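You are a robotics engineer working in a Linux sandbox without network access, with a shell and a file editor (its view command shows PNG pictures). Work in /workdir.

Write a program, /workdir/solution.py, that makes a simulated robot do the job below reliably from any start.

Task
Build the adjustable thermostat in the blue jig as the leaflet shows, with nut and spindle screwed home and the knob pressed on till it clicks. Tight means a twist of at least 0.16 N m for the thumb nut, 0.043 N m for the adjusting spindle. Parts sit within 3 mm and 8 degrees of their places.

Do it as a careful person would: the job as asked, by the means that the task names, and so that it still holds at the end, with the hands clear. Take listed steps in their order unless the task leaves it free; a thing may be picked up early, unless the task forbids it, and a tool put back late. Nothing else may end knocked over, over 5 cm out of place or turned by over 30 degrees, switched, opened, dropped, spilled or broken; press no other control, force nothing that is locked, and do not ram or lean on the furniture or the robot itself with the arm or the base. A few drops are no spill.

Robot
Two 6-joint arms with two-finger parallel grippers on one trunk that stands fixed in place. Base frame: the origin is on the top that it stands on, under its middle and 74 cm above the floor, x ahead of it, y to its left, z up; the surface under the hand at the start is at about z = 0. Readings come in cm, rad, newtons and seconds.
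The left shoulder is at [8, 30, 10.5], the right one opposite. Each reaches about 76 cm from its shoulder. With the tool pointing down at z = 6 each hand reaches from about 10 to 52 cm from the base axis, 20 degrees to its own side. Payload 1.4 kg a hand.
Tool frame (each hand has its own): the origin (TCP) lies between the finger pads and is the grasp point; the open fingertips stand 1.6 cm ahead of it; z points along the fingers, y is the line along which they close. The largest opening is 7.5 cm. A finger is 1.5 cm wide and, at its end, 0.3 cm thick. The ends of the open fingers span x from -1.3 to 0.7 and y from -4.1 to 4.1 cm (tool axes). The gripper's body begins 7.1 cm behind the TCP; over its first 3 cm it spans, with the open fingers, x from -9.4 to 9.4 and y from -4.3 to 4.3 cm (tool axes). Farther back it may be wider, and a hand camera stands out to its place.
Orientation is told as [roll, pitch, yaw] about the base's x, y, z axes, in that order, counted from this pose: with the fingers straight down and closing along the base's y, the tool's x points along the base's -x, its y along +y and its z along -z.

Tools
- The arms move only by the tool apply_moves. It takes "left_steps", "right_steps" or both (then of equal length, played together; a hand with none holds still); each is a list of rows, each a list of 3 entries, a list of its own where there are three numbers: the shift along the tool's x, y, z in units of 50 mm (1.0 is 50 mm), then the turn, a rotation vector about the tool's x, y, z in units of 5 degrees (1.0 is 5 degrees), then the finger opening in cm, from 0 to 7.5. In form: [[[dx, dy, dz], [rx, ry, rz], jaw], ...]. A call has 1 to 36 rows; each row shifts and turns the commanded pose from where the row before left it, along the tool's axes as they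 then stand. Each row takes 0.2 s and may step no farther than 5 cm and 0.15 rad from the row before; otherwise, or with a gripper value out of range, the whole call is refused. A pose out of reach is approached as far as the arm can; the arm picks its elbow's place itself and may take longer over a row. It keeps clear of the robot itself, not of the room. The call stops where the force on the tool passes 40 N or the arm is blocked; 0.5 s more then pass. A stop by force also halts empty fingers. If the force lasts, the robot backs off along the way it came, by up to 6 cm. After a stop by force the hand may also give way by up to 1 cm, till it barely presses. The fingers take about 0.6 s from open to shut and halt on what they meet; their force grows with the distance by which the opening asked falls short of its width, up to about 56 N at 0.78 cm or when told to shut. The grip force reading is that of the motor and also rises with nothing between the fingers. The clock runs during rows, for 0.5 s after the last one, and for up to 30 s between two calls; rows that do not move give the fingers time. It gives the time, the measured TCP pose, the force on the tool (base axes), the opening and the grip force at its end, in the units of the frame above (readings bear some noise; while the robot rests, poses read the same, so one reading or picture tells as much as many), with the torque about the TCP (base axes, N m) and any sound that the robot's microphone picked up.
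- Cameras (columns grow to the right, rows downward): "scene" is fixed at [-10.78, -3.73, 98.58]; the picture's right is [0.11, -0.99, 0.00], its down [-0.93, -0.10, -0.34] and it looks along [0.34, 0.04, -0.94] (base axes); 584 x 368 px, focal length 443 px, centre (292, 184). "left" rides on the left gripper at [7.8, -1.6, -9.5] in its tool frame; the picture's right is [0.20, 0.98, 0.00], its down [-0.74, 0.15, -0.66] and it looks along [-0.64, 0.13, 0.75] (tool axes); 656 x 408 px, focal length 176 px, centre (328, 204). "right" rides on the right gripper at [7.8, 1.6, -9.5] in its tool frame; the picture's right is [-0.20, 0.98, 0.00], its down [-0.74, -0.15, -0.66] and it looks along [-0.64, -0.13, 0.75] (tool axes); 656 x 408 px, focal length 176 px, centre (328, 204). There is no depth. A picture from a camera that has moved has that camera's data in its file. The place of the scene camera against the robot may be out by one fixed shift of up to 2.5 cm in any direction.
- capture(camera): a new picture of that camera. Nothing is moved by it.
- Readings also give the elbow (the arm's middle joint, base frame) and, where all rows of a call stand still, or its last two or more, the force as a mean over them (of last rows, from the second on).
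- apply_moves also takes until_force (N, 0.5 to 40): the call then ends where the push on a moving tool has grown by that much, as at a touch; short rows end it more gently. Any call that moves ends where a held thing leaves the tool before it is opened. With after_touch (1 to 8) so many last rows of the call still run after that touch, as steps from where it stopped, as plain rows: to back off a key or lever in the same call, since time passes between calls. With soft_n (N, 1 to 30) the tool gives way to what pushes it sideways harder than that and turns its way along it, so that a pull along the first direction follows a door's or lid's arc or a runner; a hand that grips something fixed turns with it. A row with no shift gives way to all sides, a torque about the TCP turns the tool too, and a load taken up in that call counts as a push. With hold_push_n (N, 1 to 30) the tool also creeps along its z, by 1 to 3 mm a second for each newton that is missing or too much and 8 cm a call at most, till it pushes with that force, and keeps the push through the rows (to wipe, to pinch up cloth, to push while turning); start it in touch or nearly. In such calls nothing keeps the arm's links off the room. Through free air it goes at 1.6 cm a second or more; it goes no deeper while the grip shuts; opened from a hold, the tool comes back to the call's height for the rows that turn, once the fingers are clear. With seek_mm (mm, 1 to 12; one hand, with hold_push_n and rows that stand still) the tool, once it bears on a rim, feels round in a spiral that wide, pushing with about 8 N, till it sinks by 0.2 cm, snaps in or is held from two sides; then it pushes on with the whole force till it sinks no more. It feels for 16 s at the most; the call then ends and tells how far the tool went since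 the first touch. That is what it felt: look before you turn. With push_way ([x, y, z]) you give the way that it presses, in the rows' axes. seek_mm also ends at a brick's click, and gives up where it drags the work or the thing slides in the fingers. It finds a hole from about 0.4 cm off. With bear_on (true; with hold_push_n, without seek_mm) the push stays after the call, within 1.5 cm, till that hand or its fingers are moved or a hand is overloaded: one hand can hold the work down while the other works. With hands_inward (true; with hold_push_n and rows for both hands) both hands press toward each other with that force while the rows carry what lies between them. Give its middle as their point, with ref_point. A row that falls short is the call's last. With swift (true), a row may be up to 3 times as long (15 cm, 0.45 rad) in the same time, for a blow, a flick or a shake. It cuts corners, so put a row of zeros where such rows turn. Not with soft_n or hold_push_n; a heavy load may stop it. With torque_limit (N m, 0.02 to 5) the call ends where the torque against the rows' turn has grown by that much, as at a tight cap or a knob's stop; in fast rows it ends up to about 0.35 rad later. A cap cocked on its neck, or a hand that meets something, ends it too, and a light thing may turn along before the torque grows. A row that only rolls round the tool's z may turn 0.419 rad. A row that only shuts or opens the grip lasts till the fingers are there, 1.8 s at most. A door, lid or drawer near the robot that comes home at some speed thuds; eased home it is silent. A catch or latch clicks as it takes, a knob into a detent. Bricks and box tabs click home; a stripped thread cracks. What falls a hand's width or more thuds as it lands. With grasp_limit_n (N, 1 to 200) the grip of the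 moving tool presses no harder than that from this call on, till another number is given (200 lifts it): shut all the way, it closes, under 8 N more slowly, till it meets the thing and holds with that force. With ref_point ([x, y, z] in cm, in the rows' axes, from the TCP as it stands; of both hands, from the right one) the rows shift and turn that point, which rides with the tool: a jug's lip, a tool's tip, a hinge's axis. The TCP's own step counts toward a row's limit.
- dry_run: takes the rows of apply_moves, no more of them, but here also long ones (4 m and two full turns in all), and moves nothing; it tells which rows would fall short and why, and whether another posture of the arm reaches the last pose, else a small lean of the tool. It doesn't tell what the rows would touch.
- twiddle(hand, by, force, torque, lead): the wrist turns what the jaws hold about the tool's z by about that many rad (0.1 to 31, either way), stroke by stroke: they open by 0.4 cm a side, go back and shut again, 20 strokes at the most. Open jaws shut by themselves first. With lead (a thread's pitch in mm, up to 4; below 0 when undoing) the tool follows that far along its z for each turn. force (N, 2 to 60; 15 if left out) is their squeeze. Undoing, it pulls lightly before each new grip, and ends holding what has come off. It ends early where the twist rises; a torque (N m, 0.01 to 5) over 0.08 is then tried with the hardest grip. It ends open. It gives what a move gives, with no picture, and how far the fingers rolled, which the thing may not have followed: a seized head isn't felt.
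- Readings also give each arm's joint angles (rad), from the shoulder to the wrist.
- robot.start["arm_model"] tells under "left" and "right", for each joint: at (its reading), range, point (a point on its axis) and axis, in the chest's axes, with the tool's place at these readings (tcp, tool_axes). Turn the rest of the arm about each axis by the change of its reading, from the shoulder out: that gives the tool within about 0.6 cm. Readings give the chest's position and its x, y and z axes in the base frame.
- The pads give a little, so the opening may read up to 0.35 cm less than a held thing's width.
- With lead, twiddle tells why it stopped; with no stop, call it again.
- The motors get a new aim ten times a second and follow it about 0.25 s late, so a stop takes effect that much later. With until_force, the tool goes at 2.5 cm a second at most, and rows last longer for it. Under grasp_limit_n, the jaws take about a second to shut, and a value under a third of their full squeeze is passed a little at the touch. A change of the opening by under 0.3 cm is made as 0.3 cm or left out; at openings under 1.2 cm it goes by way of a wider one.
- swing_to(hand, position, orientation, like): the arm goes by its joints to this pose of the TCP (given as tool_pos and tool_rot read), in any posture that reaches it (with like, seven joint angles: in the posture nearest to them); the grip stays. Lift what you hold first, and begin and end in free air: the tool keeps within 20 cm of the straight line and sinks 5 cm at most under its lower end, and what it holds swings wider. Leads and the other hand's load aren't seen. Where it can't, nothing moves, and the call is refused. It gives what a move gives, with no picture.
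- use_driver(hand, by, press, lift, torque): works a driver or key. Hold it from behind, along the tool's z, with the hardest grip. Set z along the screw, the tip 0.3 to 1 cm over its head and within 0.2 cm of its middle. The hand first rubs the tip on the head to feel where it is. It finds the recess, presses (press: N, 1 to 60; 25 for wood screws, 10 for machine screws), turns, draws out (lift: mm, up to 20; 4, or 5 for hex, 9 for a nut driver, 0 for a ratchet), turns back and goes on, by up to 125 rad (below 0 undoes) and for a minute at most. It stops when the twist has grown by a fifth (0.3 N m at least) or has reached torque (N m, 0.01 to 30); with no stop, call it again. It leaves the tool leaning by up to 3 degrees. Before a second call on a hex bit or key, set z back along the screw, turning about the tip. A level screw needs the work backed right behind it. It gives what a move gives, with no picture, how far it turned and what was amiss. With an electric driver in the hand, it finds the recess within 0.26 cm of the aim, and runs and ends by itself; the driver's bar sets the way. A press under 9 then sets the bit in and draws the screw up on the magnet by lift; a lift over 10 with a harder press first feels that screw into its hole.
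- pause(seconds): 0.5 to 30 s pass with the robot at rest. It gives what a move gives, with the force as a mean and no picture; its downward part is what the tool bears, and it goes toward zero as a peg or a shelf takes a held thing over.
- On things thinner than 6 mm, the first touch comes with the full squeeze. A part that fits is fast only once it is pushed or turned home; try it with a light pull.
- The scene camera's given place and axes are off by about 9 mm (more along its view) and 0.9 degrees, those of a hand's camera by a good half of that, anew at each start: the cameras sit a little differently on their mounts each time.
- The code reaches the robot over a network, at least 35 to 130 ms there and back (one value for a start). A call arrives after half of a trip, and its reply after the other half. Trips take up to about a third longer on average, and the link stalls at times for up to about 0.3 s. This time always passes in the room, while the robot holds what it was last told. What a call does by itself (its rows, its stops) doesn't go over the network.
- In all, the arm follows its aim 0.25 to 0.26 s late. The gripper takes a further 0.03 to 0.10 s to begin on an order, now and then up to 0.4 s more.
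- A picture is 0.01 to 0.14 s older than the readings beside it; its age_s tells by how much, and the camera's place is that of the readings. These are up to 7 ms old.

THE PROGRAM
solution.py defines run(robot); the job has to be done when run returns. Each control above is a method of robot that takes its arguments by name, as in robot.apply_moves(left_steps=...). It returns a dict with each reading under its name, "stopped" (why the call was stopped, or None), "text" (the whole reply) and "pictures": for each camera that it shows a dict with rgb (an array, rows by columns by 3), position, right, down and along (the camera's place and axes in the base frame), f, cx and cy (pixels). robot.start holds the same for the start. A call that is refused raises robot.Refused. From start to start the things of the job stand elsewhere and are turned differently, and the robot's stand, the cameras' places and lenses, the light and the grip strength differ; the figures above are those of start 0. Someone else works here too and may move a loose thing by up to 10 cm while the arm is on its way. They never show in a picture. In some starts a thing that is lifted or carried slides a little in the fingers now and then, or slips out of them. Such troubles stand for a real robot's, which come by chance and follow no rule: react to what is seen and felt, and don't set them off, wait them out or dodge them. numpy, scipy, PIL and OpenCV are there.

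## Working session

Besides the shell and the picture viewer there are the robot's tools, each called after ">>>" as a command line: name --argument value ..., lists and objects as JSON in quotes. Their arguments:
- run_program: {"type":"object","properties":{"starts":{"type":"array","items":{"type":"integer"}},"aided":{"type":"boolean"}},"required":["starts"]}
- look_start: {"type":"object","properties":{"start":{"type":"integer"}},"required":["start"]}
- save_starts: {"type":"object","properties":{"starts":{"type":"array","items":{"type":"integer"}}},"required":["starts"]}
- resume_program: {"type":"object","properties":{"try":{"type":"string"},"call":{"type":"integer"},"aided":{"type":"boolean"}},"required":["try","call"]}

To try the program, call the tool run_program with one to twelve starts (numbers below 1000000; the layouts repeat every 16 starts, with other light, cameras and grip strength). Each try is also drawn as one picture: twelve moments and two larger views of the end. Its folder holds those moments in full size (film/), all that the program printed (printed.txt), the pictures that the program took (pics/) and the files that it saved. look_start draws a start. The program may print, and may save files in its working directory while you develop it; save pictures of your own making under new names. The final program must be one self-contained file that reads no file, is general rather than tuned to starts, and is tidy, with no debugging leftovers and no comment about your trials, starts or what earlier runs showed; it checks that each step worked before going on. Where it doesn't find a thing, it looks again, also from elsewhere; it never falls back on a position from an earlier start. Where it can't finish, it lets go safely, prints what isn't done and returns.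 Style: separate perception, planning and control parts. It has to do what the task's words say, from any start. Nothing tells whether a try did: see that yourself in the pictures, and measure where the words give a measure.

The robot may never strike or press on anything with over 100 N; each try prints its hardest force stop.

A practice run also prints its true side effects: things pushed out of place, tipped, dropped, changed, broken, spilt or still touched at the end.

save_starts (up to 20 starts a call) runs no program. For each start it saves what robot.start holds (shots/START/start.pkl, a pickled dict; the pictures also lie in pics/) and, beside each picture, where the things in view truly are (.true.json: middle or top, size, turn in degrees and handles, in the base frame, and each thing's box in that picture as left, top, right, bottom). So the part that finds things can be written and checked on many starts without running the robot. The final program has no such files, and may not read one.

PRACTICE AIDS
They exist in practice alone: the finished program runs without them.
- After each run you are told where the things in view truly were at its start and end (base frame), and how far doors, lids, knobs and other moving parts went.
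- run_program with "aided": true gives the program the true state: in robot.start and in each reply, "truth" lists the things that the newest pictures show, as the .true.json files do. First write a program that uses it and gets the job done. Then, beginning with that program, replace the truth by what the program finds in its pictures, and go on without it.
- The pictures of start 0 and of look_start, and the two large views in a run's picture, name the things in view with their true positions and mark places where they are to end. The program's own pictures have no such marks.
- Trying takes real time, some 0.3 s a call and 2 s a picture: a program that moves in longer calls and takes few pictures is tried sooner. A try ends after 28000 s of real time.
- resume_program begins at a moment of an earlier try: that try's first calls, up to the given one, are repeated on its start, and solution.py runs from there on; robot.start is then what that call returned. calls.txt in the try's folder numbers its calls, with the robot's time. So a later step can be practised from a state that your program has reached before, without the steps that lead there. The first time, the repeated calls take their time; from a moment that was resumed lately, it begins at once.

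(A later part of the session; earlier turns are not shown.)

```bash
cd /workdir; cat src/i_job.py
```

```text
from h_plan import *
# =============================================================================
# Planning: the job, step by step
# =============================================================================

# Each part goes over or into the mouth of a guide.  Heights count from the bracket's foot: that of the
# part's seat, that at which it is let go, and that at which it is clear of everything.
Step = collections.namedtuple("Step", "name guide mouth seat release clear")
STUD, SLEEVE, SHAFT = (STUD_X, 0, STUD_TOP), (0, 0, 2.08), (0, 0, 4.68)
STEPS = (Step("bracket", "jig", (0, 0, 2.19), 0.0, 0.0, 0.3),
         Step("bimetal", "bracket", STUD, 0.5, 0.95, 4.2),
         Step("pin", "bimetal", (CUP_X, 0, CUP_TOP), 0.67, 0.72, 2.8),
         Step("tube", "bracket", STUD, 0.64, 1.4, 4.2),
         Step("spacer", "tube", SLEEVE, 0.62, 1.5, 4.2),
         Step("copper", "tube", SLEEVE, 1.24, 1.68, 4.2),
         Step("spacer", "tube", SLEEVE, 1.36, 1.85, 4.2),
         Step("brass", "tube", SLEEVE, 1.98, 2.35, 4.2),
         Step("spacer", "tube", SLEEVE, 2.1, 2.28, 4.2),
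         Step("bridge", "bracket", STUD, 2.76, 2.9, 4.2),
         Step("washer", "bracket", STUD, 2.94, 3.4, 4.2),
         Step("nut", "bracket", STUD, 3.58, 3.7, 4.2),
         Step("spindle", "bridge", (BUSH_X, 0, BUSH_TOP), 3.0, 3.05, 4.3),
         Step("ring", "spindle", SHAFT, 5.47, 6.05, 7.2),
         Step("knob", "spindle", SHAFT, 5.87, 6.7, 7.2))
YAW_AIM = {"bracket": 0.007, "bridge": 0.012, "bimetal": 0.012, "copper": 0.016, "brass": 0.016, "tube": 0.025}
SEEN_SEATED = {"washer": 0.43, "knob": 0.5}      # the share of its edges that shows a part on its seat, if not 0.62
IN_PLACE = np.array([0.3, 0.3, 0.3, 0.14, 0.14, 0.14])
OFF_SEAT = np.array([0.2, 0.2, 0.4, 0.2, 0.2, 0.15])      # how a part may hang on its guide
# Where a part that does not go on is aimed beside the mouth: x and y, and a turn in units of its yaw aim.
ASIDE = np.array([(-0.07, 0, 0), (0, 0, 1.5), (0.07, 0, 0), (0, 0, -1.5), (0, -0.06, 0), (0, 0.06, 0), (-0.12, 0, 0),
                  (0.12, 0, 0)])

# A thread's pitch, the height of its part when home, that of the fingertips over the part's foot, the grip,
# and the twist in N m to be read.  The grip slips before the thread can strip.
Thread = collections.namedtuple("Thread", "pitch home bite grip twist")
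THREADS = {"nut": Thread(0.08, 3.1, 0.5, 40.0, 0.25), "spindle": Thread(0.1, 2.48, 2.22, 26.0, 0.08)}
HOLD_DOWN = 6.0      # keeps the bracket in its pocket against the twist

OVERVIEWS = np.array([(0.45, -0.44, 1.33, 1.39, np.pi / 2, 1.72), (0.18, -0.37, 1.89, 1.42, np.pi / 2, 0.63),
                      (0.14, -0.53, 1.92, 1.39, np.pi / 2, -1.0), (-0.5, -0.44, 1.5, 1.39, np.pi / 2, 0.0)])
# The searches for a part gone astray: how far around, the score that will do, and whether it may have fallen over.
SEARCHES = ((13.0, LIKELY + 0.1, False), (100.0, LIKELY, False), (100.0, LIKELY, True), (20.0, LIKELY - 0.1, True))
GRIP_FORCE = 20.0
ROUGH = np.array([0.12, 0.12, 0.15, 0.03, 0.03, 0.03])
GRIPPING = np.array([0.06, 0.03, 0.05, 0.015, 0.025, 0.025])


class Mishap(Setback):
    """The load has to be gripped anew."""


class Failure(Exception):
    """The job cannot be finished."""


class Job:
    def __init__(self, robot):
        self.scene = Scene(robot)
        self.rig, self.belief, self.planner = self.scene.rig, self.scene.belief, Planner(self.scene)
        self.stack, self.seats, self.last_seen, self.fallen = [], {}, {}, set()
        self.source, self.asides = None, ASIDE

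    # ---- getting about ----

    def go(self, arm, posture):
        for margin in ROUTE_MARGIN * np.array([1.0, 1.0, 0.6, 0.3]):
            route = self.planner.route(arm, posture, margin=margin)
            with contextlib.suppress(Balk):
                if route:
                    return arm.glide(route)
                way_out = self.planner.way_out(arm)
                if way_out is not None:
                    arm.glide([way_out], pace=1.5)
        raise Setback(f"there is no clear way for the {arm.side} arm")

    def park(self, *arms):
        for arm in sorted(arms, key=lambda arm: -arm.hand.place[2]):
            if np.abs(arm.q - PARKED).max() > 0.1:
                self.go(arm, PARKED)

    def go_over(self, arm, hand, heights):
        """Takes the hand to the first of these heights over the pose that is in easy reach."""
        postures, margins = arm.posture(np.array([raised(hand, height) for height in heights]))
        self.go(arm, postures[np.argmax(np.minimum(margins, 0.06))])

    def go_and_see(self, arm, sights, distances, elevations, **wishes):
        """Takes the arm's camera to where it sees these points, if it can."""
        for _ in range(2):
            route = self.planner.viewpoint(arm, sights, distances, elevations, **wishes)
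            with contextlib.suppress(Balk):
                if route:
                    arm.glide(route)
                    return True
        return False

    def rise(self, arm, height):
        """Lifts the hand straight up, at first in fine steps."""
        start = arm.hand.world
        for lift in (0.35, 0.8):
            arm.settle(arm.hand, raised(start, lift), np.array([0.06, 0.06, 0.2, 0.03, 0.03, 0.03]), 2)
        postures, margins = arm.posture(np.array([raised(start, lift) for lift in np.linspace(0.8, height, 6)]))
        arm.glide([arm.q + postures[max(0, (margins > 0.04).sum() - 1)] - postures[0]], pace=1.0)

    def servo(self, arm, frame, goal, tolerance, watchers, tries=4):
        """Moves and looks in turn till the frame is seen to be at the goal."""
        for _ in range(tries):
            arm.settle(frame, goal(), tolerance)
            self.scene.look(*watchers)
            if (np.abs(miss_of(frame, goal())) < 1.4 * tolerance).all():
                return True
        return False

    # ---- getting to know the table ----

    def calibrate(self, arm):
        """Measures the camera's mount with the fingers held up against the wall."""
        arm.relax()
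        arm.glide([arm.q - 0.35 * SHOULDER, PARKED])
        for roll in (0.0, 0.5, -0.5):
            arm.glide([PARKED + roll * WRIST_ROLL])
            fitted = 0
            for gap in (MAX_GAP, 4.0, 1.3):
                arm.open(gap)
                fitted += self.scene.fit_fingers(arm)
            if fitted > 1:
                return
        raise Setback(f"the {arm.side} camera does not show its fingers")

    def set_up(self):
        for arm in self.rig.arms:
            self.calibrate(arm)
        views = []
        for swing, least_match in ((0.0, 0.8), (-0.2, 0.72), (0.15, 0.64), (-0.1, 0.56)):
            for arm in self.rig.arms:
                for posture in OVERVIEWS:
                    arm.glide([posture + swing * BASE_YAW])
                    views.append(self.scene.keep_view(arm))
                arm.glide([PARKED])
            if self.scene.find_scenery(views, least_match):
                return
        raise Setback("the jig, the board and the rack are not to be seen")

    def open_table(self):
        """The cells in which a part may lie within reach."""
        feet = [arm.foot for arm in self.rig.arms]
        in_reach = np.any([around(foot.place, 54.0) for foot in feet], axis=0)
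        standing = footprint([*feet, self.scene.trunk]) | grown(footprint(self.scene.leaflets), 1.5)
        return in_reach & (CELLS[..., 0] > -3) & (CELLS[..., 0] < FAR_EDGE) & ~standing

    def survey(self, area, sharpness, distances, elevations):
        """Takes stills till they show the area with so many pixels to the cm, as far as the arms get."""
        stills, points, lacking = [], at_level(CELLS, 1.0), area.copy()
        (left, right), across, few = self.rig.arms, CELLS[..., 1], min(10 / CELL ** 2, 0.2 * area.sum())
        for arm, share in ((left, across > -4), (right, across < 12), (left, across > -12)):
            while (lacking & share).any():
                crowd = cv2.GaussianBlur(np.float32(lacking & share), (0, 0), 5 / CELL) * (lacking & share)
                middle = CELLS[np.unravel_index(crowd.argmax(), crowd.shape)]
                sights = points[lacking & around(middle, 12.0)]
                if len(sights) <= few:
                    break
                share = share & ~around(middle, 6.0)
                self.park(self.rig.other(arm))
                if self.go_and_see(arm, sights[::len(sights) // 40 + 1], distances, elevations):
                    stills.append(self.scene.still(arm))
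                    lacking &= stills[-1].sample(points)[1] < sharpness
        return stills

    def find_parts(self, names, area, least_score, fallen=False):
        """Looks for these parts in the area, and more closely where it is in doubt."""
        self.park(*self.rig.arms)
        known = self.scene.to_strangers
        self.scene.to_strangers = known * ~area
        try:
            stills = self.survey(area, 6.0, (18, 27), (0.9, 1.4))
        finally:
            self.scene.to_strangers = known
        visits = np.zeros(area.shape)
        for tries_left in range(5, -1, -1):
            results = [(name, *self.scene.identify(stills, name, area, least_score, fallen))
                       for name in sorted(names, key=BY_SIZE.index)]
            if not self.stack and len(names) > 1:
                self.scene.note_strangers(stills)
            names, unsure = [], []
            for name, part, doubts in results:
                spots = [around(carry(where, SHAPES[name].middle), 2.0) for where in doubts]
                spots = [spot for spot in spots if visits[spot].sum() < 1.2 * spot.sum()]
                names, unsure = names + [name] * bool(spots), unsure + [part] * bool(spots)
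                for spot in spots if tries_left else ():
                    stills += self.survey(spot, 8.0, (13, 18), (0.75, 1.15))
                    visits += spot
            for part in filter(None, unsure):
                self.scene.parts.remove(part)
                self.last_seen.setdefault(part.name, part.middle)

    def take_stock(self):
        area = self.open_table() & around(self.scene.fixtures["jig"].place - (0, 8, 0), 40.0)
        self.find_parts([step.name for step in STEPS], area, LIKELY)

    def loose(self, name):
        return next((part for part in self.scene.parts if part.name == name and part not in self.stack), None)

    def lose(self, part, fallen=True):
        """Notes that the part is no longer where it was believed to be, and whether it may have fallen over."""
        self.scene.parts.remove(part)
        self.last_seen[part.name] = part.middle
        if fallen:
            self.fallen.add(part.name)

    def search(self, name, radius, least_score):
        """Looks for a part that has gone astray around the place where it was last."""
        count, middle = len(self.scene.parts), self.last_seen.get(name, self.foot[:3, 3])
        self.find_parts([name], self.open_table() & around(middle, radius), least_score, name in self.fallen)
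        return self.scene.parts[-1] if len(self.scene.parts) > count else None

    def locate(self, name):
        """The loose part of this name, searched for farther and farther if need be."""
        for radius, least_score, fallen in SEARCHES:
            if fallen:
                self.fallen.add(name)
            part = self.loose(name) or self.search(name, radius, least_score)
            if part:
                return part
        raise Failure(f"the {name} is nowhere to be seen")

    # ---- places in the thermostat ----

    def guide(self, step):
        return next(thing for thing in (self.scene.fixtures["jig"], *self.stack) if thing.name == step.guide)

    @property
    def foot(self):
        """The pose of the bracket, or of its place in the jig."""
        return self.stack[0].world if self.stack else self.scene.fixtures["jig"].world @ pose(JIG_FLOOR * UP)

    def mouth(self, step):
        """Where the guide's mouth is, in the bracket's axes."""
        return carry(inverse(self.foot) @ self.guide(step).world, step.mouth)

    def on_guide(self, step, height):
        """The pose of the step's part at this height."""
        return self.foot @ pose((*self.mouth(step)[:2], height))

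    def in_jig(self, part):
        return inverse(self.scene.fixtures["jig"].world) @ part.world

    def height_of(self, part):
        return carry(inverse(self.foot), part.place)[2]

    # ---- handling ----

    def pick(self, part, way):
        arm, tip = way.arm, Frame(pose(TIP * UP), way.arm.hand)
        arm.open(way.width + SPARE_GAP)
        self.go_over(arm, part.world @ way.hold, (4.0, 3.0, 2.0))
        self.belief.widen(part, spread((0.1, 0.1, 0), 0), np.eye(3))
        if part.parent is None and self.scene.shown(self.scene.look(arm), part) < 0.45:
            self.lose(part, fallen=False)
            raise Setback(f"the {part.name} is not where it was")
        for height, tolerance in ((1.6, ROUGH), (0.7, ROUGH * [1, 0.5, 1, 1, 1, 1]), (0.0, GRIPPING)):
            self.servo(arm, tip, lambda: raised(part.world @ way.hold @ tip.local, height), tolerance, [arm], 3)
        arm.shut(GRIP_FORCE)
        if abs(arm.gap - way.width + 0.1) > min(0.3, 0.45 * way.width):
            self.lose(part)
            raise Setback(f"the fingers missed the {part.name}")
        self.source = None if part.parent else part.world
        self.take(arm, part, way.hold)
        self.scene.look(arm)
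        self.rise(arm, 3.0 if self.source is not None else 5.0)

    def take(self, arm, part, hold):
        """Notes that the part is in the hand, which has squared it up between the pads."""
        twist = twist_between(hold, inverse(part.world) @ arm.hand.world) * [1, 0, 1, 1, 1, 0]
        part.parent, part.local, arm.load = arm.hand, inverse(hold @ pose(twist[:3], twist[3:])), part
        self.belief.reset(part, spread((0.08, 0.02, 0.06), (0.03, 0.03, 0.015)), arm.hand.world[:3, :3])

    def check_load(self, arm, watchers):
        """Measures anew how the load sits in the fingers."""
        part = arm.load
        self.belief.widen(part, spread((0.03, 0.01, 0.03), (0.01, 0.015, 0.005)), arm.hand.world[:3, :3])
        fit = self.scene.look(*watchers, wary=True)
        if arm.gap < 0.12 or (fit.seen(part, faint=True) > 60 and fit.match(part, faint=True) < 0.42):
            raise Mishap(f"the {part.name} is not in the fingers as it was")

    def set_down(self, arm, goal):
        """Lays the load down at this pose, from which it may topple."""
        part = arm.load
        self.go_over(arm, goal @ inverse(part.local), (3.0, 2.0))
        with contextlib.suppress(Mishap):
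            self.check_load(arm, [arm])
        for height in (1.2, 0.5, 0.05):
            self.servo(arm, part, lambda: raised(goal, height), np.array([0.05, 0.05, 0.07, 0.04, 0.04, 0.08]), [arm], 2)
        props = [thing for thing in self.scene.things if thing is not part]
        topples = rise_between(part.shape, goal, draped(part.shape, goal, props)) > 0.12
< truncated lines 294-310 >
... distances, (0.12, 0.9), company=hands,
                               merit=lambda towards: -0.8 * (towards @ along) ** 2 - 0.4 * towards[:, 2]):
                return [arm, other]
        return [arm]

    def loosen(self, part):
        """Allows for what a touch may have shifted."""
        self.belief.widen(part, spread(0.02, 0.01))
        for thing in self.stack:
            play = 0.03 if thing.name == "tube" else 0.02 if thing is self.stack[-1] else 0.005
            self.belief.widen(thing, spread((0.015, 0.015, 0.004), (0.006, 0.004, play * (thing.name not in ROUND))))

    def highest(self, step, height):
        """How high a part that is aimed at this height may stop and still count as being on its guide."""
        return np.clip(self.mouth(step)[2] - 0.3, height + 0.17, height + 0.4)

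    def lower(self, arm, step, goal, watchers):
        """Takes the load from just over the guide's mouth down to where it is let go; tells whether it got there."""
        part, entry = arm.load, self.mouth(step)[2]
        rest = entry - 0.3 - step.release
        for height in np.linspace(entry - 0.3, step.release, int(rest / 0.9 + 1.8)) if rest > 0.15 else [step.release]:
            sideways = 0.035 if height > entry - 0.5 else 0.06
            tolerance = np.array([sideways, sideways, 0.07, 0.045, 0.045, 1.3 * YAW_AIM.get(part.name, 0.1)])
            arm.settle(part, goal(height), tolerance, 4)
            self.loosen(part)
            self.scene.look(*watchers)
            if self.height_of(part) > self.highest(step, height):
                return False
        return True

    def thread_on(self, arm, step, spin):
        """Brings the load over the guide and down along it; gives the arms that watch."""
        part, entry, yaw, aside = arm.load, self.mouth(step)[2], YAW_AIM.get(step.name, 0.1), np.zeros(3)

        def goal(height):
            return self.on_guide(step, height) @ pose((*aside[:2], 0), aside[2] * yaw * (step.name not in ROUND)) @ spin

        def hand_at(height):
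            return goal(height) @ inverse(part.local)
        self.go_over(arm, hand_at(step.clear), (2.5, 1.8, 1.2))
        rim = carry(self.on_guide(step, entry), [(0.5 * np.cos(a), 0.5 * np.sin(a), z) for a in QUARTERS for z in (-0.3, 0.3)])
        low = part.shape.edges[part.shape.edges[:, 2] < 0.65, :3]
        sights = np.vstack([rim, carry(goal(entry + 0.2), low[::len(low) // 12])])
        watchers = self.watch(arm, sights, [hand_at(entry + 0.2), hand_at(step.release)])
        self.scene.look(*watchers)
        rough, fine = np.array([0.07, 0.07, 0.1, 0.018, 0.018, yaw]), np.array([0.025, 0.025, 0.07, 0.035, 0.035, yaw])
        self.servo(arm, part, lambda: goal(step.clear + 0.8), rough, watchers, 1)
        self.check_load(arm, watchers)
        for height in np.arange(step.clear + 0.3, entry + 0.5, -0.9):
            self.servo(arm, part, lambda: goal(height), rough, watchers, 2)
        for _ in range(7):
            for tries in (2, 4):
                if self.servo(arm, part, lambda: goal(entry + 0.16), fine, watchers, tries):
                    break
                if self.height_of(part) > entry + 0.6:
                    raise Mishap(f"something is in the way of the {part.name}")
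            if self.lower(arm, step, goal, watchers):
                return watchers
            self.servo(arm, part, lambda: goal(entry + 0.5), rough, watchers, 1)
            self.loosen(part)
            self.check_load(arm, watchers)
            if part.name in BLADES and step.seat + arm.overreach + 0.06 > self.highest(step, step.release):
                raise Mishap(f"the {part.name} has slid too far up between the fingers")
            aside, self.asides = self.asides[0], np.roll(self.asides, -1, 0)
        raise Setback(f"the {part.name} does not go onto the {step.guide}")

    def mount(self, arm, step, spin):
        """Threads the load on, after a setback anew with the other hand looking from elsewhere."""
        for tries_left in (2, 1, 0):
            try:
                return self.thread_on(arm, step, spin)
            except Setback as setback:
                if isinstance(setback, Mishap) or arm.gap < 0.12 or not tries_left:
                    raise
                print(f"Trying again to thread the {step.name} on: {setback}.")
            self.park(self.rig.other(arm))
            if self.height_of(arm.load) < step.clear + 0.5:
                self.rise(arm, step.clear + 1.5 - self.height_of(arm.load))

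    def press_home(self, arm, step, spin, watchers):
        """Pushes the load on, harder and harder; tells whether it has clicked."""
        part, sounds = arm.load, self.rig.sounds
        sounds.clear()
        arm.shut(200.0)
        for force in [*range(4, 37, 3)] * 2:
            hand = self.on_guide(step, max(self.height_of(part), step.seat + 0.1) - 0.05) @ spin @ inverse(part.local)
            with contextlib.suppress(Setback):
                arm.push(part.place, force, arm.posture(hand)[0])
            self.loosen(part)
            self.scene.look(*watchers)
            if any("snap" in sound or "click" in sound for sound in sounds):
                arm.relax()
                return True
        arm.relax()
        return False

    def wind(self, arm, thread, commands, idle, stride):
        """Turns the grip along the commands, till the twist has twice been well over the idle readings."""
        taut, row = 0, 1
        while row < len(commands) and taut < 2:
            rows = commands[row:row + stride]
            twist, row = arm.trace(rows), row + stride
            rise = twist - np.median(idle) if idle else 0.0
            taut = taut + 1 if rise > thread.twist else 0
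            if rise > 0.5 * thread.twist:
                stride = 1
            else:
                idle.append(twist)
        return taut == 2

    def screw_home(self, part, step):
        thread, width = THREADS[part.name], CONTACTS[part.name][0][3]

        def hand(lift=0.0):
            return self.on_guide(step, self.height_of(part) + thread.bite + TIP + lift) @ pose(rotation=TOOL_DOWN)
        arm, turns = self.planner.stroke(hand())
        tip, top, idle = Frame(pose(TIP * UP), arm.hand), part.shape.box[1, 2] - thread.bite, []
        self.park(self.rig.other(arm))
        arm.open(width + 1.2)
        self.go_over(arm, hand() @ turns[0], top + np.array([2.0, 1.5, 1.0]))
        for lift in np.arange(top + 0.5, 0.5, -1.0):
            self.servo(arm, tip, lambda: hand(lift) @ turns[0] @ tip.local, ROUGH, [arm], 2)
        for _ in range(20):
            self.servo(arm, tip, lambda: hand() @ turns[0] @ tip.local, GRIPPING * [1, 1.3, 2, 1.7, 1, 4], [arm])
            to_go = self.height_of(part) - thread.home
            arm.shut(thread.grip)
            sinks = np.linspace(0, 0.6 * thread.pitch, len(turns))
            postures = arm.posture(np.array([hand(-sink) @ turned for sink, turned in zip(sinks, turns)]))[0]
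            commands = arm.led(postures) + arm.yielding(postures, part.place, HOLD_DOWN)
            tight = self.wind(arm, thread, commands, idle, 2 if to_go < 0.16 else 4 if to_go < 0.3 else 8)
            arm.trace([arm.q - SAG])
            arm.open(width + 1.2)
            self.scene.rest(part, self.on_guide(step, thread.home + max(to_go - 0.4 * thread.pitch, -0.05)), 0.03, 0, self.stack[0])
            self.belief.widen(part, spread((0, 0, 0.1), (0.02, 0.02, 0)))
            self.loosen(part)
            self.scene.look(arm)
            if tight and self.height_of(part) < thread.home + 0.2:
                self.rise(arm, top + 1.5)
                return True
            row = np.abs(postures[:, 5] - arm.q[5]).argmin()
            arm.trace(arm.led(arm.posture(hand(0.1) @ turns[max(row, 1)::-1])[0]))
            arm.relax()
            self.scene.look(arm)
        raise Setback(f"the {part.name} does not come tight")

    # ---- the steps ----

    def examine(self, part, seat, views, arm, least_extra):
        """Measures a part near its seat, from more sides if the views will not do; tells how well it shows."""
        enough = SEEN_SEATED.get(part.name, 0.62)
        sights = carry(seat, part.shape.edges[::len(part.shape.edges) // 20, :3])
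        for extra in range(4):
            if extra:
                sides = unit([(view.camera.place - part.middle) * [1, 1, 0] for view in views])
                with contextlib.suppress(Setback):
                    self.park(self.rig.other(arm))
                self.go_and_see(arm, sights, (8, 13), (0.3, 0.9),
                                merit=lambda towards: -((towards @ sides.T) ** 2).mean(1) - 0.5 * (towards @ sides.T).max(1))
                views = views + self.scene.frozen_views(arm)
            fit = self.scene.measure(part, seat, views)
            plain = fit.match(part, faint=True) > enough and fit.seen(part, faint=True) > (100 if part.name == "pin" else 50)
            if plain and extra >= least_extra:
                break
        lead = 15 + 0.12 * fit.seen(part, faint=True)
        return self.scene.relocate(part, views, fit, pose(part.middle), OFF_SEAT, lead).match(part, faint=True) / enough

    def is_askew(self, part, step):
        miss = twist_between(self.on_guide(step, step.seat), part.world)
        yaw = 0.0 if part.name in (*ROUND, "tube") else miss[5] / (0.055 if part.name == "bimetal" else 0.09)
        return np.abs([*miss[:3] / 0.27, tilt_of(inverse(self.foot) @ part.world) / 0.11, yaw]).max() > 1

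    def check_seat(self, part, step, watchers=None):
        """Makes sure that the part sits in its place, looking closer if it seems not to; if not, it counts as loose again."""
        watchers = watchers or sorted(self.rig.arms, key=lambda arm: -np.linalg.norm(arm.foot.place - part.place))
        for seat, least_extra in ((part.world, 0), (self.on_guide(step, step.seat), 3)):
            shown = self.examine(part, seat, self.scene.frozen_views(*watchers), watchers[-1], least_extra)
            if shown < 0.9:
                self.lose(part)
                if self.search(part.name, 13.0, LIKELY + 0.1):
                    raise Setback(f"the {part.name} has not stayed on its seat")
                if shown < 0.7:
                    raise Setback(f"the {part.name} is not to be seen on its seat")
                self.scene.parts.append(part)
            if not self.is_askew(part, step):
                self.stack.append(part)
                return
        raise Setback(f"the {part.name} sits askew")

    def fit_part(self, step):
        """Takes the step's part to its seat, by way of the table if one grip will not do; tells whether it is there."""
        part = self.locate(step.name)
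        goal, rise = self.on_guide(step, step.release), max(step.clear, STUD_TOP) + 1.0 - step.release
        self.park(*self.rig.arms)
        way, direct = self.planner.move_for(part, goal, rise)
        if not way and part.parent and step.name != "knob":
            self.check_seat(part, step)
            return True
        if not way:
            if part.parent is None:
                self.lose(part, fallen=False)
            raise Setback(f"no grip takes the {part.name} to its seat")
        arm, spin = way.arm, inverse(goal) @ way.goal
        self.pick(part, way)
        if not direct:
            self.set_down(arm, way.goal)
            return False
        watchers = self.mount(arm, step, spin)
        loose = step.name == "knob" and not self.press_home(arm, step, spin, watchers)
        self.let_go(arm, self.on_guide(step, step.seat) @ spin, 0.04, self.stack[0] if self.stack else self.scene.fixtures["jig"])
        with contextlib.suppress(Setback):
            self.rise(arm, rise + 0.5)
        if loose:
            raise Setback("the knob does not click")
        self.check_seat(part, step, watchers)
        return True

    def keep_pin(self):
        """Makes sure that the pin still stands in its cup, and sets it in anew if not."""
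        pin, step = next(part for part in self.stack if part.name == "pin"), STEPS[2]
        self.stack.remove(pin)
        try:
            self.check_seat(pin, step)
        except Setback as setback:
            print(f"Setting the pin in anew: {setback}.")
            self.carry_out(step)

    def free_hands(self):
        """Puts back what a hand still holds, and lifts the hands clear of the work."""
        for arm in self.rig.arms:
            with contextlib.suppress(Setback):
                if arm.load and arm.gap > 0.12:
                    self.rise(arm, 4.5)
                    self.park(self.rig.other(arm))
                    spot = next(self.planner.free_spots(arm.load, np.eye(4), arm.load.place))
                    self.set_down(arm, pose((*spot[:2, 3], 0), yaw_of(arm.load.world)) if self.source is None else self.source)
            if arm.load:
                self.lose(arm.load)
                arm.load = None
            with contextlib.suppress(Setback):
                if not arm.jaw:
                    arm.open(arm.gap + 0.7)
                if arm.hand.place[2] < 12:
                    self.rise(arm, 4.5)

    def persist(self, what, action):
        """Repeats an action till it works, freeing the hands after each setback."""
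        self.planner.whim, self.asides = 0.0, ASIDE
        for _ in range(12):
            try:
                if action():
                    return
            except Setback as setback:
                print(f"Trying again to {what}: {setback}.")
                self.planner.whim += 0.15
                self.free_hands()
        raise Failure(f"it was not possible to {what}")

    def carry_out(self, step):
        if step.name == "brass":      # the last moment at which the pin can be got at
            self.keep_pin()
        self.persist(f"fit the {step.name}", lambda: self.fit_part(step))
        if step.name in THREADS:
            self.persist(f"screw the {step.name} home", lambda: self.screw_home(self.stack[-1], step))
        self.seats[self.stack[-1]] = self.in_jig(self.stack[-1])

    def shifted(self):
        """The names of the parts that have been seen to leave their seats since they were fitted."""
        return [part.name for part in self.stack if (np.abs(twist_between(self.seats[part], self.in_jig(part))) > IN_PLACE).any()]

    def withdraw(self):
        self.free_hands()
        for arm in self.rig.arms * 2:
            with contextlib.suppress(Setback):
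                self.park(arm)


def run(robot):
    job, steps = Job(robot), list(STEPS)
    try:
        job.set_up()
        job.take_stock()
        while steps:
            job.carry_out(steps[0])
            steps.pop(0)
        shifted = ", ".join(job.shifted())
        print(f"All parts are fitted, but not in place any more: {shifted}." if shifted else "The thermostat is built.")
    except (Setback, Failure) as reason:
        print(f"Stopped, as {reason}. Not done: {', '.join(step.name for step in steps)}.")
    job.withdraw()
```

```bash
cd /workdir; grep -n "RECOVER" runs/039_start58/log.txt | head; awk -F'[][ ]' '$2>=3040 && $2<=3400' runs/039_start58/log.txt | grep -v "route\|objection\|settle" | cut -c1-230 | head -120
```

```text
564:[2786 1638s] RECOVER the right arm was stopped: stopped in row 2 (right hand): the held thing left the tool; the commanded pose is now the measured one T[31.5, -15.6, 1.7] -111/0 z[1.6, 1.8]
610:[2885 1715s] RECOVER the right arm was stopped: stopped in row 2 (right hand): the held thing left the tool; the commanded pose is now the measured one T[31.6, -15.7, 1.7] -126/0 z[1.6, 1.8]
789:[3284 3169s] RECOVER the left arm was stopped: stopped in row 1 (left hand): the held thing left the tool; the commanded pose is now the measured one T[27.5, 3.2, 5.6] -59/0 z[5.0, 6.2]
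984:[3622 3689s] RECOVER the nut does not come tight T[28.3, 10.3, 3.7] -26/0 z[3.1, 4.3]
1111:[3870 3864s] RECOVER the nut does not come tight T[28.3, 10.3, 3.7] -26/0 z[3.1, 4.3]
1240:[4110 4030s] RECOVER the nut does not come tight T[28.3, 10.3, 3.7] -26/0 z[3.1, 4.3]
1367:[4350 4187s] RECOVER the nut does not come tight T[28.3, 10.3, 3.7] -26/0 z[3.1, 4.3]
1498:[4592 4348s] RECOVER the nut does not come tight T[28.3, 10.3, 3.7] -26/0 z[3.1, 4.3]
1625:[4850 4520s] RECOVER the nut does not come tight T[28.3, 10.3, 3.7] -26/0 z[3.1, 4.3]
1752:[5098 4695s] RECOVER the nut does not come tight T[28.3, 10.3, 3.7] -26/0 z[3.1, 4.3]
[3068 1874s] transfer nut [35.07 12.51 -0.02] 5.0s 28 0 direct 1.88 left contact [-0.   -0.    0.45] toolz [ 0.02 -0.   -1.  ] toolx [-0.87  0.5  -0.02] [ 0.71  0.7  -0.01]
[3073 1878s]   look223 nut=0.87/95 jig=0.96/334 l[-0.8 0.1 -0.7|-3 2 -0] part [0.2 0.5 0.0|-0 0 -0] sig [0.2 0.2 0.0|2 2 0]
[3075 1880s]   look224 nut=0.89/104 jig=0.92/326 l[-0.4 -0.4 -0.2|0 0 3] part [0.0 0.1 0.0|0 0 -0] sig [0.2 0.1 0.0|2 2 0]
[3077 1882s]   look225 nut=0.85/109 jig=0.94/309 l[-0.2 0.0 -0.2|-1 -2 -1] part [0.0 0.1 0.0|0 0 -0] sig [0.1 0.1 0.0|2 2 0]
[3081 1885s]   look226 nut=0.92/112 jig=0.92/289 l[-0.2 0.1 0.0|1 1 -0] part [0.0 0.0 0.0|-0 0 -0] sig [0.1 0.1 0.0|2 2 0]
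[3082 1886s] shut 2.29 16.10
[3083 1886s]   look227 nut=0.90/96 jig=0.90/291 HELD[3 2 0|0/1 y0] l[-0.2 0.3 0.1|-2 0 -1] part [-0.0 0.1 0.1|-4 9 -0] sig [0.4 0.2 0.4|19 18 15]
[3087 1891s] PICKED nut left 2.29 T[35.4, 12.8, 3.2] 49/0 z[2.6, 3.8]
[3092 1896s] viewpoint right 0.6s [26.99  2.84  6.31] [  4.91 -11.96   9.94]
[3096 1903s]   look228 nut=0.94/121 jig=0.85/603 HELD[4 2 1|0/1 y0] l[-0.6 -0.3 -0.3|3 -2 0] r[-1.8 -0.3 -0.9|-2 -1 2] part [-0.2 0.1 0.4|6 -4 -0] sig [0.2 0.1 0.2|14 13 15]
[3099 1907s]   look229 nut=0.93/116 jig=0.84/596 HELD[4 2 0|1/1 y0] l[-0.4 -0.3 0.1|2 -3 1] r[0.0 0.0 -0.0|-0 0 0] part [-0.0 -0.0 0.0|-2 2 0] sig [0.2 0.1 0.2|12 11 15]
[3101 1909s]   look230 nut=0.92/114 jig=0.85/596 HELD[4 2 0|1/1 y0] l[0.0 0.0 0.0|-0 -0 -0] r[-0.0 -0.0 -0.0|-0 0 0] part [-0.0 0.0 0.1|-0 6 -0] sig [0.2 0.1 0.2|14 14 16]
[3109 1917s]   look231 nut=0.94/113 jig=0.82/597 HELD[5 2 0|2/2 y0] l[0.0 0.2 -0.1|0 -1 -1] r[0.0 0.1 -0.0|0 -0 0] part [-0.0 -0.0 0.1|-1 -0 0] sig [0.2 0.1 0.2|12 12 16]
[3113 1942s]   look232 nut=0.92/109 jig=0.83/590 HELD[4 1 -0|2/3 y0] l[-0.4 -0.1 0.0|1 -0 2] r[0.0 0.0 -0.0|0 0 -0] part [-0.1 0.0 0.1|-1 0 -0] sig [0.2 0.2 0.2|13 12 19]
[3118 2013s]   look233 nut=0.94/109 jig=0.83/531 HELD[4 1 0|2/2 y0] l[-0.2 -0.2 -0.2|2 1 0] r[0.0 0.0 0.0|0 -0 -0] part [-0.1 0.0 0.0|2 -0 0] sig [0.2 0.2 0.2|15 13 21]
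[3118 2013s] LOWER nut True 0.03
[3124 2036s]   look234 nut=0.89/208 jig=0.87/511 l[0.1 -0.4 0.1|-2 2 -2] r[0.0 0.0 0.0|-0 0 -0] part [-0.2 -0.1 0.3|-2 -8 -0] sig [0.2 0.2 0.2|13 15 0]
[3124 2037s] EXAMINE nut 0.88/208x2 1.43 [-0.2 -0.1 0.3|-3 -11 -262] tilt 0.6 T[27.5, 3.1, 6.1] -55/0 z[5.5, 6.7]
[3134 2049s]   look235 nut=0.77/107 jig=0.97/325 l[-1.8 0.8 0.0|-2 -5 3] part [0.0 -0.0 -0.1|0 -6 -0] sig [0.2 0.2 0.1|13 13 0]
[3136 2051s]   look236 nut=0.81/113 jig=0.98/323 l[-0.3 -0.2 -0.1|-2 -0 -1] part [0.0 -0.0 -0.1|1 -5 -0] sig [0.1 0.2 0.1|12 11 0]
[3137 2066s] shut 2.16 32.90
[3139 2141s] WIND False 8 h 3.60 [0.01, 0.05] T[27.5, 3.1, 6.0] 90/0 z[5.4, 6.6]
[3142 2161s]   look237 nut=0.96/112 jig=0.95/256 l[-0.7 -0.5 -0.3|5 -2 -2] part [-0.2 -0.1 0.2|-8 -5 0] sig [0.2 0.3 0.4|17 17 10]
[3145 2170s]   look238 nut=0.82/114 jig=0.97/331 l[-2.7 0.3 0.2|-0 -6 -1] part [0.2 -0.1 -0.2|-2 -6 0] sig [0.2 0.2 0.2|16 14 10]
[3149 2173s]   look239 nut=0.84/113 jig=0.97/330 l[0.1 0.2 -0.0|-3 1 -0] part [0.0 0.0 0.0|-2 -3 -0] sig [0.2 0.2 0.1|15 13 10]
[3150 2192s] shut 2.24 32.60
[3152 2255s] WIND False 8 h 3.57 [0.03, 0.05] T[27.5, 3.1, 6.0] -134/0 z[5.4, 6.6]
[3155 2276s]   look240 nut=0.97/113 jig=0.90/271 l[-1.4 -0.3 -0.5|2 -2 -0] part [-0.1 -0.1 0.1|-9 -9 -0] sig [0.2 0.3 0.4|17 17 10]
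[3155 2276s] MOVED tube [  27.5    3.1    3.6 -180.     0. ] -> [  27.5    3.1    3.6 -178.     0. ]
[3158 2281s]   look241 nut=0.74/113 jig=0.95/328 l[-2.7 0.2 0.2|0 -4 -0] part [0.2 -0.2 -0.4|-3 -4 0] sig [0.2 0.2 0.2|16 14 10]
[3161 2283s]   look242 nut=0.79/113 jig=0.96/325 l[0.2 0.3 0.1|-3 1 1] part [0.0 0.0 0.0|-2 -4 -0] sig [0.2 0.2 0.1|15 13 10]
[3162 2294s] shut 2.24 33.20
[3164 2350s] WIND False 8 h 3.51 [0.05, 0.03] T[27.5, 3.1, 5.9] 1/0 z[5.3, 6.5]
[3167 2368s]   look243 nut=0.96/112 jig=0.96/312 l[-1.1 -0.5 -0.5|5 -1 -1] part [-0.1 -0.0 -0.1|-9 0 0] sig [0.3 0.3 0.4|17 17 10]
[3167 2368s] MOVED nut [27.5  3.1  6.1  0.   0. ] -> [27.5  3.1  5.9  0.   0. ]
[3170 2373s]   look244 nut=0.82/115 jig=0.88/339 l[-2.6 0.4 0.2|-2 -2 -1] part [0.1 -0.1 -0.1|-1 -6 0] sig [0.2 0.2 0.2|15 14 10]
[3172 2375s]   look245 nut=0.81/113 jig=0.87/332 l[-0.1 -0.3 -0.1|0 -1 -1] part [0.0 -0.0 -0.0|-1 -5 -0] sig [0.2 0.2 0.1|14 13 10]
[3173 2389s] shut 2.24 33.10
[3175 2447s] WIND False 8 h 3.45 [0.05, 0.06] T[27.5, 3.1, 5.9] 137/0 z[5.3, 6.5]
[3178 2466s]   look246 nut=0.94/113 jig=0.96/312 l[-1.1 -0.5 -0.3|4 -2 -1] part [-0.2 -0.1 0.2|-12 -9 -0] sig [0.2 0.3 0.4|17 17 10]
[3178 2466s] MOVED bridge [ 27.4   0.6   5.  -90.    0. ] -> [ 27.6   0.7   5.  -90.    0. ]
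[3181 2469s]   look247 nut=0.78/114 jig=0.92/318 l[-2.2 0.2 -0.0|-2 -2 -2] part [0.2 -0.2 -0.3|-2 -6 0] sig [0.2 0.2 0.2|15 14 10]
[3183 2471s]   look248 nut=0.76/113 jig=0.91/317 l[-0.0 0.0 0.1|-1 0 1] part [0.0 0.0 -0.0|-3 -3 -0] sig [0.2 0.2 0.1|14 12 10]
[3184 2481s] shut 2.24 32.80
[3186 2523s] WIND False 8 h 3.40 [0.06, 0.06] T[27.5, 3.1, 5.8] -80/0 z[5.2, 6.4]
[3189 2537s]   look249 nut=0.98/113 jig=0.96/310 l[-1.5 -0.3 -0.5|3 -2 0] part [-0.1 -0.1 0.3|-6 -7 -0] sig [0.2 0.3 0.4|17 17 10]
[3192 2541s]   look250 nut=0.83/113 jig=0.88/317 l[-2.2 0.3 0.1|-1 -2 1] part [0.2 -0.1 -0.3|-4 -9 -0] sig [0.2 0.2 0.2|15 14 10]
[3194 2543s]   look251 nut=0.78/113 jig=0.94/299 l[-0.5 -0.3 -0.1|-1 0 -3] part [0.0 0.0 0.0|-2 -5 -0] sig [0.2 0.2 0.1|14 13 10]
[3195 2552s] shut 2.29 32.70
[3199 2609s] WIND False 4 h 3.37 [0.05, 0.06, 0.07, 0.02] T[27.5, 3.2, 5.8] 63/0 z[5.2, 6.4]
[3202 2622s]   look252 nut=0.96/113 jig=0.95/312 l[-1.3 -0.2 -0.4|2 -3 1] part [-0.0 -0.1 0.1|-11 -5 0] sig [0.2 0.3 0.4|17 17 10]
[3205 2626s]   look253 nut=0.77/113 jig=0.89/315 l[-2.2 -0.1 -0.0|-1 -0 0] part [0.2 -0.1 -0.3|-5 -5 0] sig [0.2 0.2 0.2|16 14 10]
[3208 2628s]   look254 nut=0.80/113 jig=0.92/308 l[-0.4 0.4 -0.0|-1 -1 -1] part [0.0 0.0 -0.0|-1 -4 -0] sig [0.2 0.2 0.1|15 13 10]
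[3209 2641s] shut 2.29 33.10
[3213 2695s] WIND False 4 h 3.32 [0.05, 0.03, 0.07, 0.05] T[27.5, 3.1, 5.7] -150/1 z[5.1, 6.3]
[3216 2708s]   look255 nut=0.91/114 jig=0.94/312 l[-1.2 -0.4 -0.5|3 -2 0] part [-0.1 -0.1 0.1|-14 -2 -0] sig [0.2 0.3 0.4|17 17 10]
[3216 2708s] MOVED nut [27.5  3.1  5.9  0.   0. ] -> [27.5  3.1  5.7  0.   0. ]
[3219 2713s]   look256 nut=0.72/113 jig=0.91/320 l[-2.1 0.1 -0.0|1 -3 1] part [0.2 -0.2 -0.3|-2 -8 0] sig [0.2 0.2 0.2|16 15 10]
[3221 2715s]   look257 nut=0.82/113 jig=0.94/312 l[-0.3 -0.2 -0.0|-2 1 -3] part [0.0 -0.0 -0.0|-4 -4 0] sig [0.2 0.2 0.1|14 13 10]
[3222 2726s] shut 2.16 33.20
[3226 2787s] WIND False 4 h 3.27 [0.03, 0.06, 0.07, 0.07] T[27.5, 3.1, 5.7] 0/0 z[5.1, 6.3]
[3229 2802s]   look258 nut=0.97/114 jig=0.97/312 l[-1.6 0.1 -0.4|3 -2 1] part [-0.1 -0.0 0.1|-16 -6 0] sig [0.2 0.3 0.4|17 17 10]
[3232 2806s]   look259 nut=0.81/113 jig=0.90/317 l[-2.0 0.1 -0.1|-1 -3 -0] part [0.1 -0.2 -0.3|-3 -6 -0] sig [0.2 0.2 0.2|16 15 10]
[3234 2807s]   look260 nut=0.76/113 jig=0.90/317 l[-0.1 0.2 0.0|-2 1 -1] part [0.0 -0.0 -0.1|-0 -5 0] sig [0.2 0.2 0.1|15 13 10]
[3235 2818s] shut 2.24 32.60
[3243 2914s] WIND False 2 h 3.21 [0.03, 0.07, 0.09, 0.07, 0.04, 0.01, 0.04, 0.05] T[27.5, 3.1, 5.6] 136/0 z[5.0, 6.2]
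[3246 2931s]   look261 nut=0.94/114 jig=0.95/272 l[-1.4 -0.2 -0.7|1 -1 2] part [-0.0 -0.0 0.0|-14 -5 -0] sig [0.2 0.3 0.4|18 17 10]
[3249 2935s]   look262 nut=0.76/112 jig=0.93/318 l[-2.1 0.3 0.1|0 -2 2] part [0.1 -0.1 -0.2|-5 -8 0] sig [0.2 0.2 0.2|16 15 10]
[3251 2937s]   look263 nut=0.83/112 jig=0.96/316 l[0.1 -0.1 -0.2|-2 0 -2] part [0.0 0.0 0.0|1 -4 0] sig [0.2 0.2 0.1|15 13 10]
[3252 2949s] shut 2.24 33.00
[3261 3031s] WIND False 2 h 3.16 [0.08, 0.03, 0.07, 0.06, 0.08, 0.07, 0.23, 0.28, 0.4] T[27.5, 3.1, 5.6] -87/0 z[5.0, 6.2]
[3264 3042s]   look264 nut=0.89/114 jig=0.95/313 l[-1.1 -0.1 -0.5|2 -1 -2] part [-0.1 0.0 0.0|-16 -5 0] sig [0.2 0.3 0.4|18 17 10]
[3267 3044s]   look265 nut=0.76/113 jig=0.97/319 l[-2.1 -0.1 0.1|-2 -2 0] part [0.1 -0.1 -0.1|-3 -8 0] sig [0.2 0.2 0.2|16 15 10]
[3269 3046s]   look266 nut=0.77/112 jig=0.97/316 l[-0.2 -0.0 -0.1|0 1 -1] part [0.0 0.0 -0.0|3 -4 -0] sig [0.2 0.2 0.1|15 13 10]
[3270 3054s] shut 2.27 33.70
[3283 3167s] TEXT apply_moves stopped in row 1 (left hand): the held thing left the tool; the commanded pose is now the measured one ["left joints allow a turn about the tool's z of: [0.349, -3.665]", 'stopped in row 1 (left hand)
[3284 3169s] RECOVER the left arm was stopped: stopped in row 1 (left hand): the held thing left the tool; the commanded pose is now the measured one T[27.5, 3.2, 5.6] -59/0 z[5.0, 6.2]
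[3284 3169s] CHECKPOINT r3284 call 3284
[3295 3190s]   look267 nut=0.85/107 jig=0.97/321 l[-1.4 0.1 0.0|-3 -1 1] part [-0.0 0.0 -0.0|-1 -3 -0] sig [0.1 0.2 0.1|14 12 10]
[3295 3190s] MOVED brass [ 27.4   2.3   3.9 -89.    0. ] -> [ 27.5   2.4   3.8 -91.    0. ]
[3298 3192s]   look268 nut=0.82/112 jig=0.97/316 l[-0.3 0.1 -0.3|0 0 1] part [-0.0 0.0 -0.0|0 -1 0] sig [0.1 0.2 0.1|13 11 10]
[3299 3199s] shut 2.24 32.80
[3311 3289s] WIND False 2 h 3.12 [0.27, 0.33, 0.26, 0.47, 0.33, -0.3, 0.24, 0.59, 0.37, 0.13, 0.15, 0.14] T[27.1, 2.9, 5.8] -142/6 z[5.1, 6.6]
[3314 3302s]   look269 nut=0.33/130 jig=0.91/337 l[-1.8 -0.2 -0.0|3 -1 2] part [-0.0 0.0 -0.1|-0 -3 0] sig [0.3 0.3 0.6|19 20 10]
[3314 3302s] MOVED bracket [ 27.5   1.    4.  -90.    0. ] -> [  24.8    2.5    4.3 -161.     0. ]
[3314 3302s] MOVED bimetal [ 27.4   1.2   2.8 -90.    0. ] -> [  25.     2.6    3.1 -161.     0. ]
[3314 3302s] MOVED tube [  27.5    3.1    3.6 -178.     0. ] -> [ 26.7   3.2   3.9 110.    0. ]
[3314 3302s] MOVED copper [ 27.4   2.8   3.4 -89.    0. ] -> [  26.5    3.1    3.6 -161.     0. ]
[3314 3302s] MOVED brass [ 27.5   2.4   3.8 -91.    0. ] -> [  26.1    2.9    4.1 -161.     0. ]
[3314 3302s] MOVED bridge [ 27.6   0.7   5.  -90.    0. ] -> [  24.4    2.4    5.3 -162.     1. ]
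[3314 3302s] MOVED washer [27.4  3.1  4.9  0.   1. ] -> [26.8  3.2  5.2  0.   1. ]
[3314 3302s] MOVED nut [27.5  3.1  5.7  0.   0. ] -> [26.8  3.2  5.9  0.   0. ]
[3317 3324s]   look270 nut=0.24/112 jig=0.87/311 l[-2.1 -0.3 0.1|-1 0 1] part [-0.1 0.2 0.3|-2 -1 -0] sig [0.2 0.2 0.3|19 18 10]
[3317 3324s] MOVED bracket [  24.8    2.5    4.3 -161.     0. ] -> [  24.9    2.5    4.3 -164.     0. ]
[3317 3324s] MOVED bimetal [  25.     2.6    3.1 -161.     0. ] -> [  25.1    2.5    3.1 -164.     0. ]
[3317 3324s] MOVED tube [ 26.7   3.2   3.9 110.    0. ] -> [ 26.9   3.    3.9 107.    0. ]
[3317 3324s] MOVED copper [  26.5    3.1    3.6 -161.     0. ] -> [  26.6    3.     3.6 -164.     0. ]
[3317 3324s] MOVED brass [  26.1    2.9    4.1 -161.     0. ] -> [  26.2    2.8    4.1 -164.     0. ]
[3317 3324s] MOVED bridge [  24.4    2.4    5.3 -162.     1. ] -> [  24.5    2.4    5.3 -164.     0. ]
[3317 3324s] MOVED nut [26.8  3.2  5.9  0.   0. ] -> [26.9  3.   5.9  0.   0. ]
[3319 3326s]   look271 nut=0.24/113 jig=0.81/319 l[0.1 0.2 0.1|-1 -1 -3] part [-0.0 -0.0 0.0|0 -2 0] sig [0.2 0.2 0.2|18 17 10]
[3320 3335s] shut 2.29 32.60
[3328 3386s] WIND False 2 h 3.11 [0.07, 0.07, 0.06, 0.15, 0.17, 0.24, 0.21, 0.14] T[25.4, 6.9, 6.0] 7/10 z[5.2, 6.8]
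[3331 3404s]   look272 nut=0.19/117 jig=0.66/298 l[-0.6 0.3 -0.2|-0 -1 -3] part [-0.0 -0.0 0.0|2 0 -0] sig [0.3 0.3 0.6|21 21 10]
[3331 3404s] MOVED bracket [  24.9    2.5    4.3 -164.     0. ] -> [27.8  8.   4.3  7.   2. ]
[3331 3404s] MOVED bimetal [  25.1    2.5    3.1 -164.     0. ] -> [27.6  7.9  3.   8.   2. ]
[3331 3404s] MOVED tube [ 26.9   3.    3.9 107.    0. ] -> [ 25.8   7.7   3.9 -81.    2. ]
[3331 3404s] MOVED copper [  26.6    3.     3.6 -164.     0. ] -> [26.   7.7  3.6  8.   2. ]
[3331 3404s] MOVED brass [  26.2    2.8    4.1 -164.     0. ] -> [26.5  7.8  4.1  8.   2. ]
[3331 3404s] MOVED bridge [  24.5    2.4    5.3 -164.     0. ] -> [28.2  8.   5.3  7.   2. ]
[3331 3404s] MOVED washer [26.8  3.2  5.2  0.   1. ] -> [25.8  7.7  5.2  0.   2. ]
[3331 3404s] MOVED nut [26.9  3.   5.9  0.   0. ] -> [25.7  7.8  5.9  0.   2. ]
[3334 3418s]   look273 nut=0.47/112 jig=0.91/317 l[-1.8 -0.2 0.2|0 -1 1] part [0.0 -0.1 -0.2|-4 -0 -0] sig [0.3 0.2 0.3|19 18 10]
[3334 3418s] MOVED bracket [27.8  8.   4.3  7.   2. ] -> [29.4  4.9  3.2  8.  96. ]
[3334 3418s] MOVED bimetal [27.6  7.9  3.   8.   2. ] -> [29.   6.   3.3  8.  96. ]
[3334 3418s] MOVED tube [ 25.8   7.7   3.9 -81.    2. ] -> [ 27.3   5.    3.3 106.   96. ]
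[3334 3418s] MOVED copper [26.   7.7  3.6  8.   2. ] -> [27.5  5.3  3.3  8.  96. ]
[3334 3418s] MOVED brass [26.5  7.8  4.1  8.   2. ] -> [28.1  4.8  3.3  8.  96. ]
[3334 3418s] MOVED bridge [28.2  8.   5.3  7.   2. ] -> [29.9  3.9  3.1  8.  96. ]
[3334 3418s] MOVED washer [25.8  7.7  5.2  0.   2. ] -> [27.5  3.7  3.2  0.  96. ]
```

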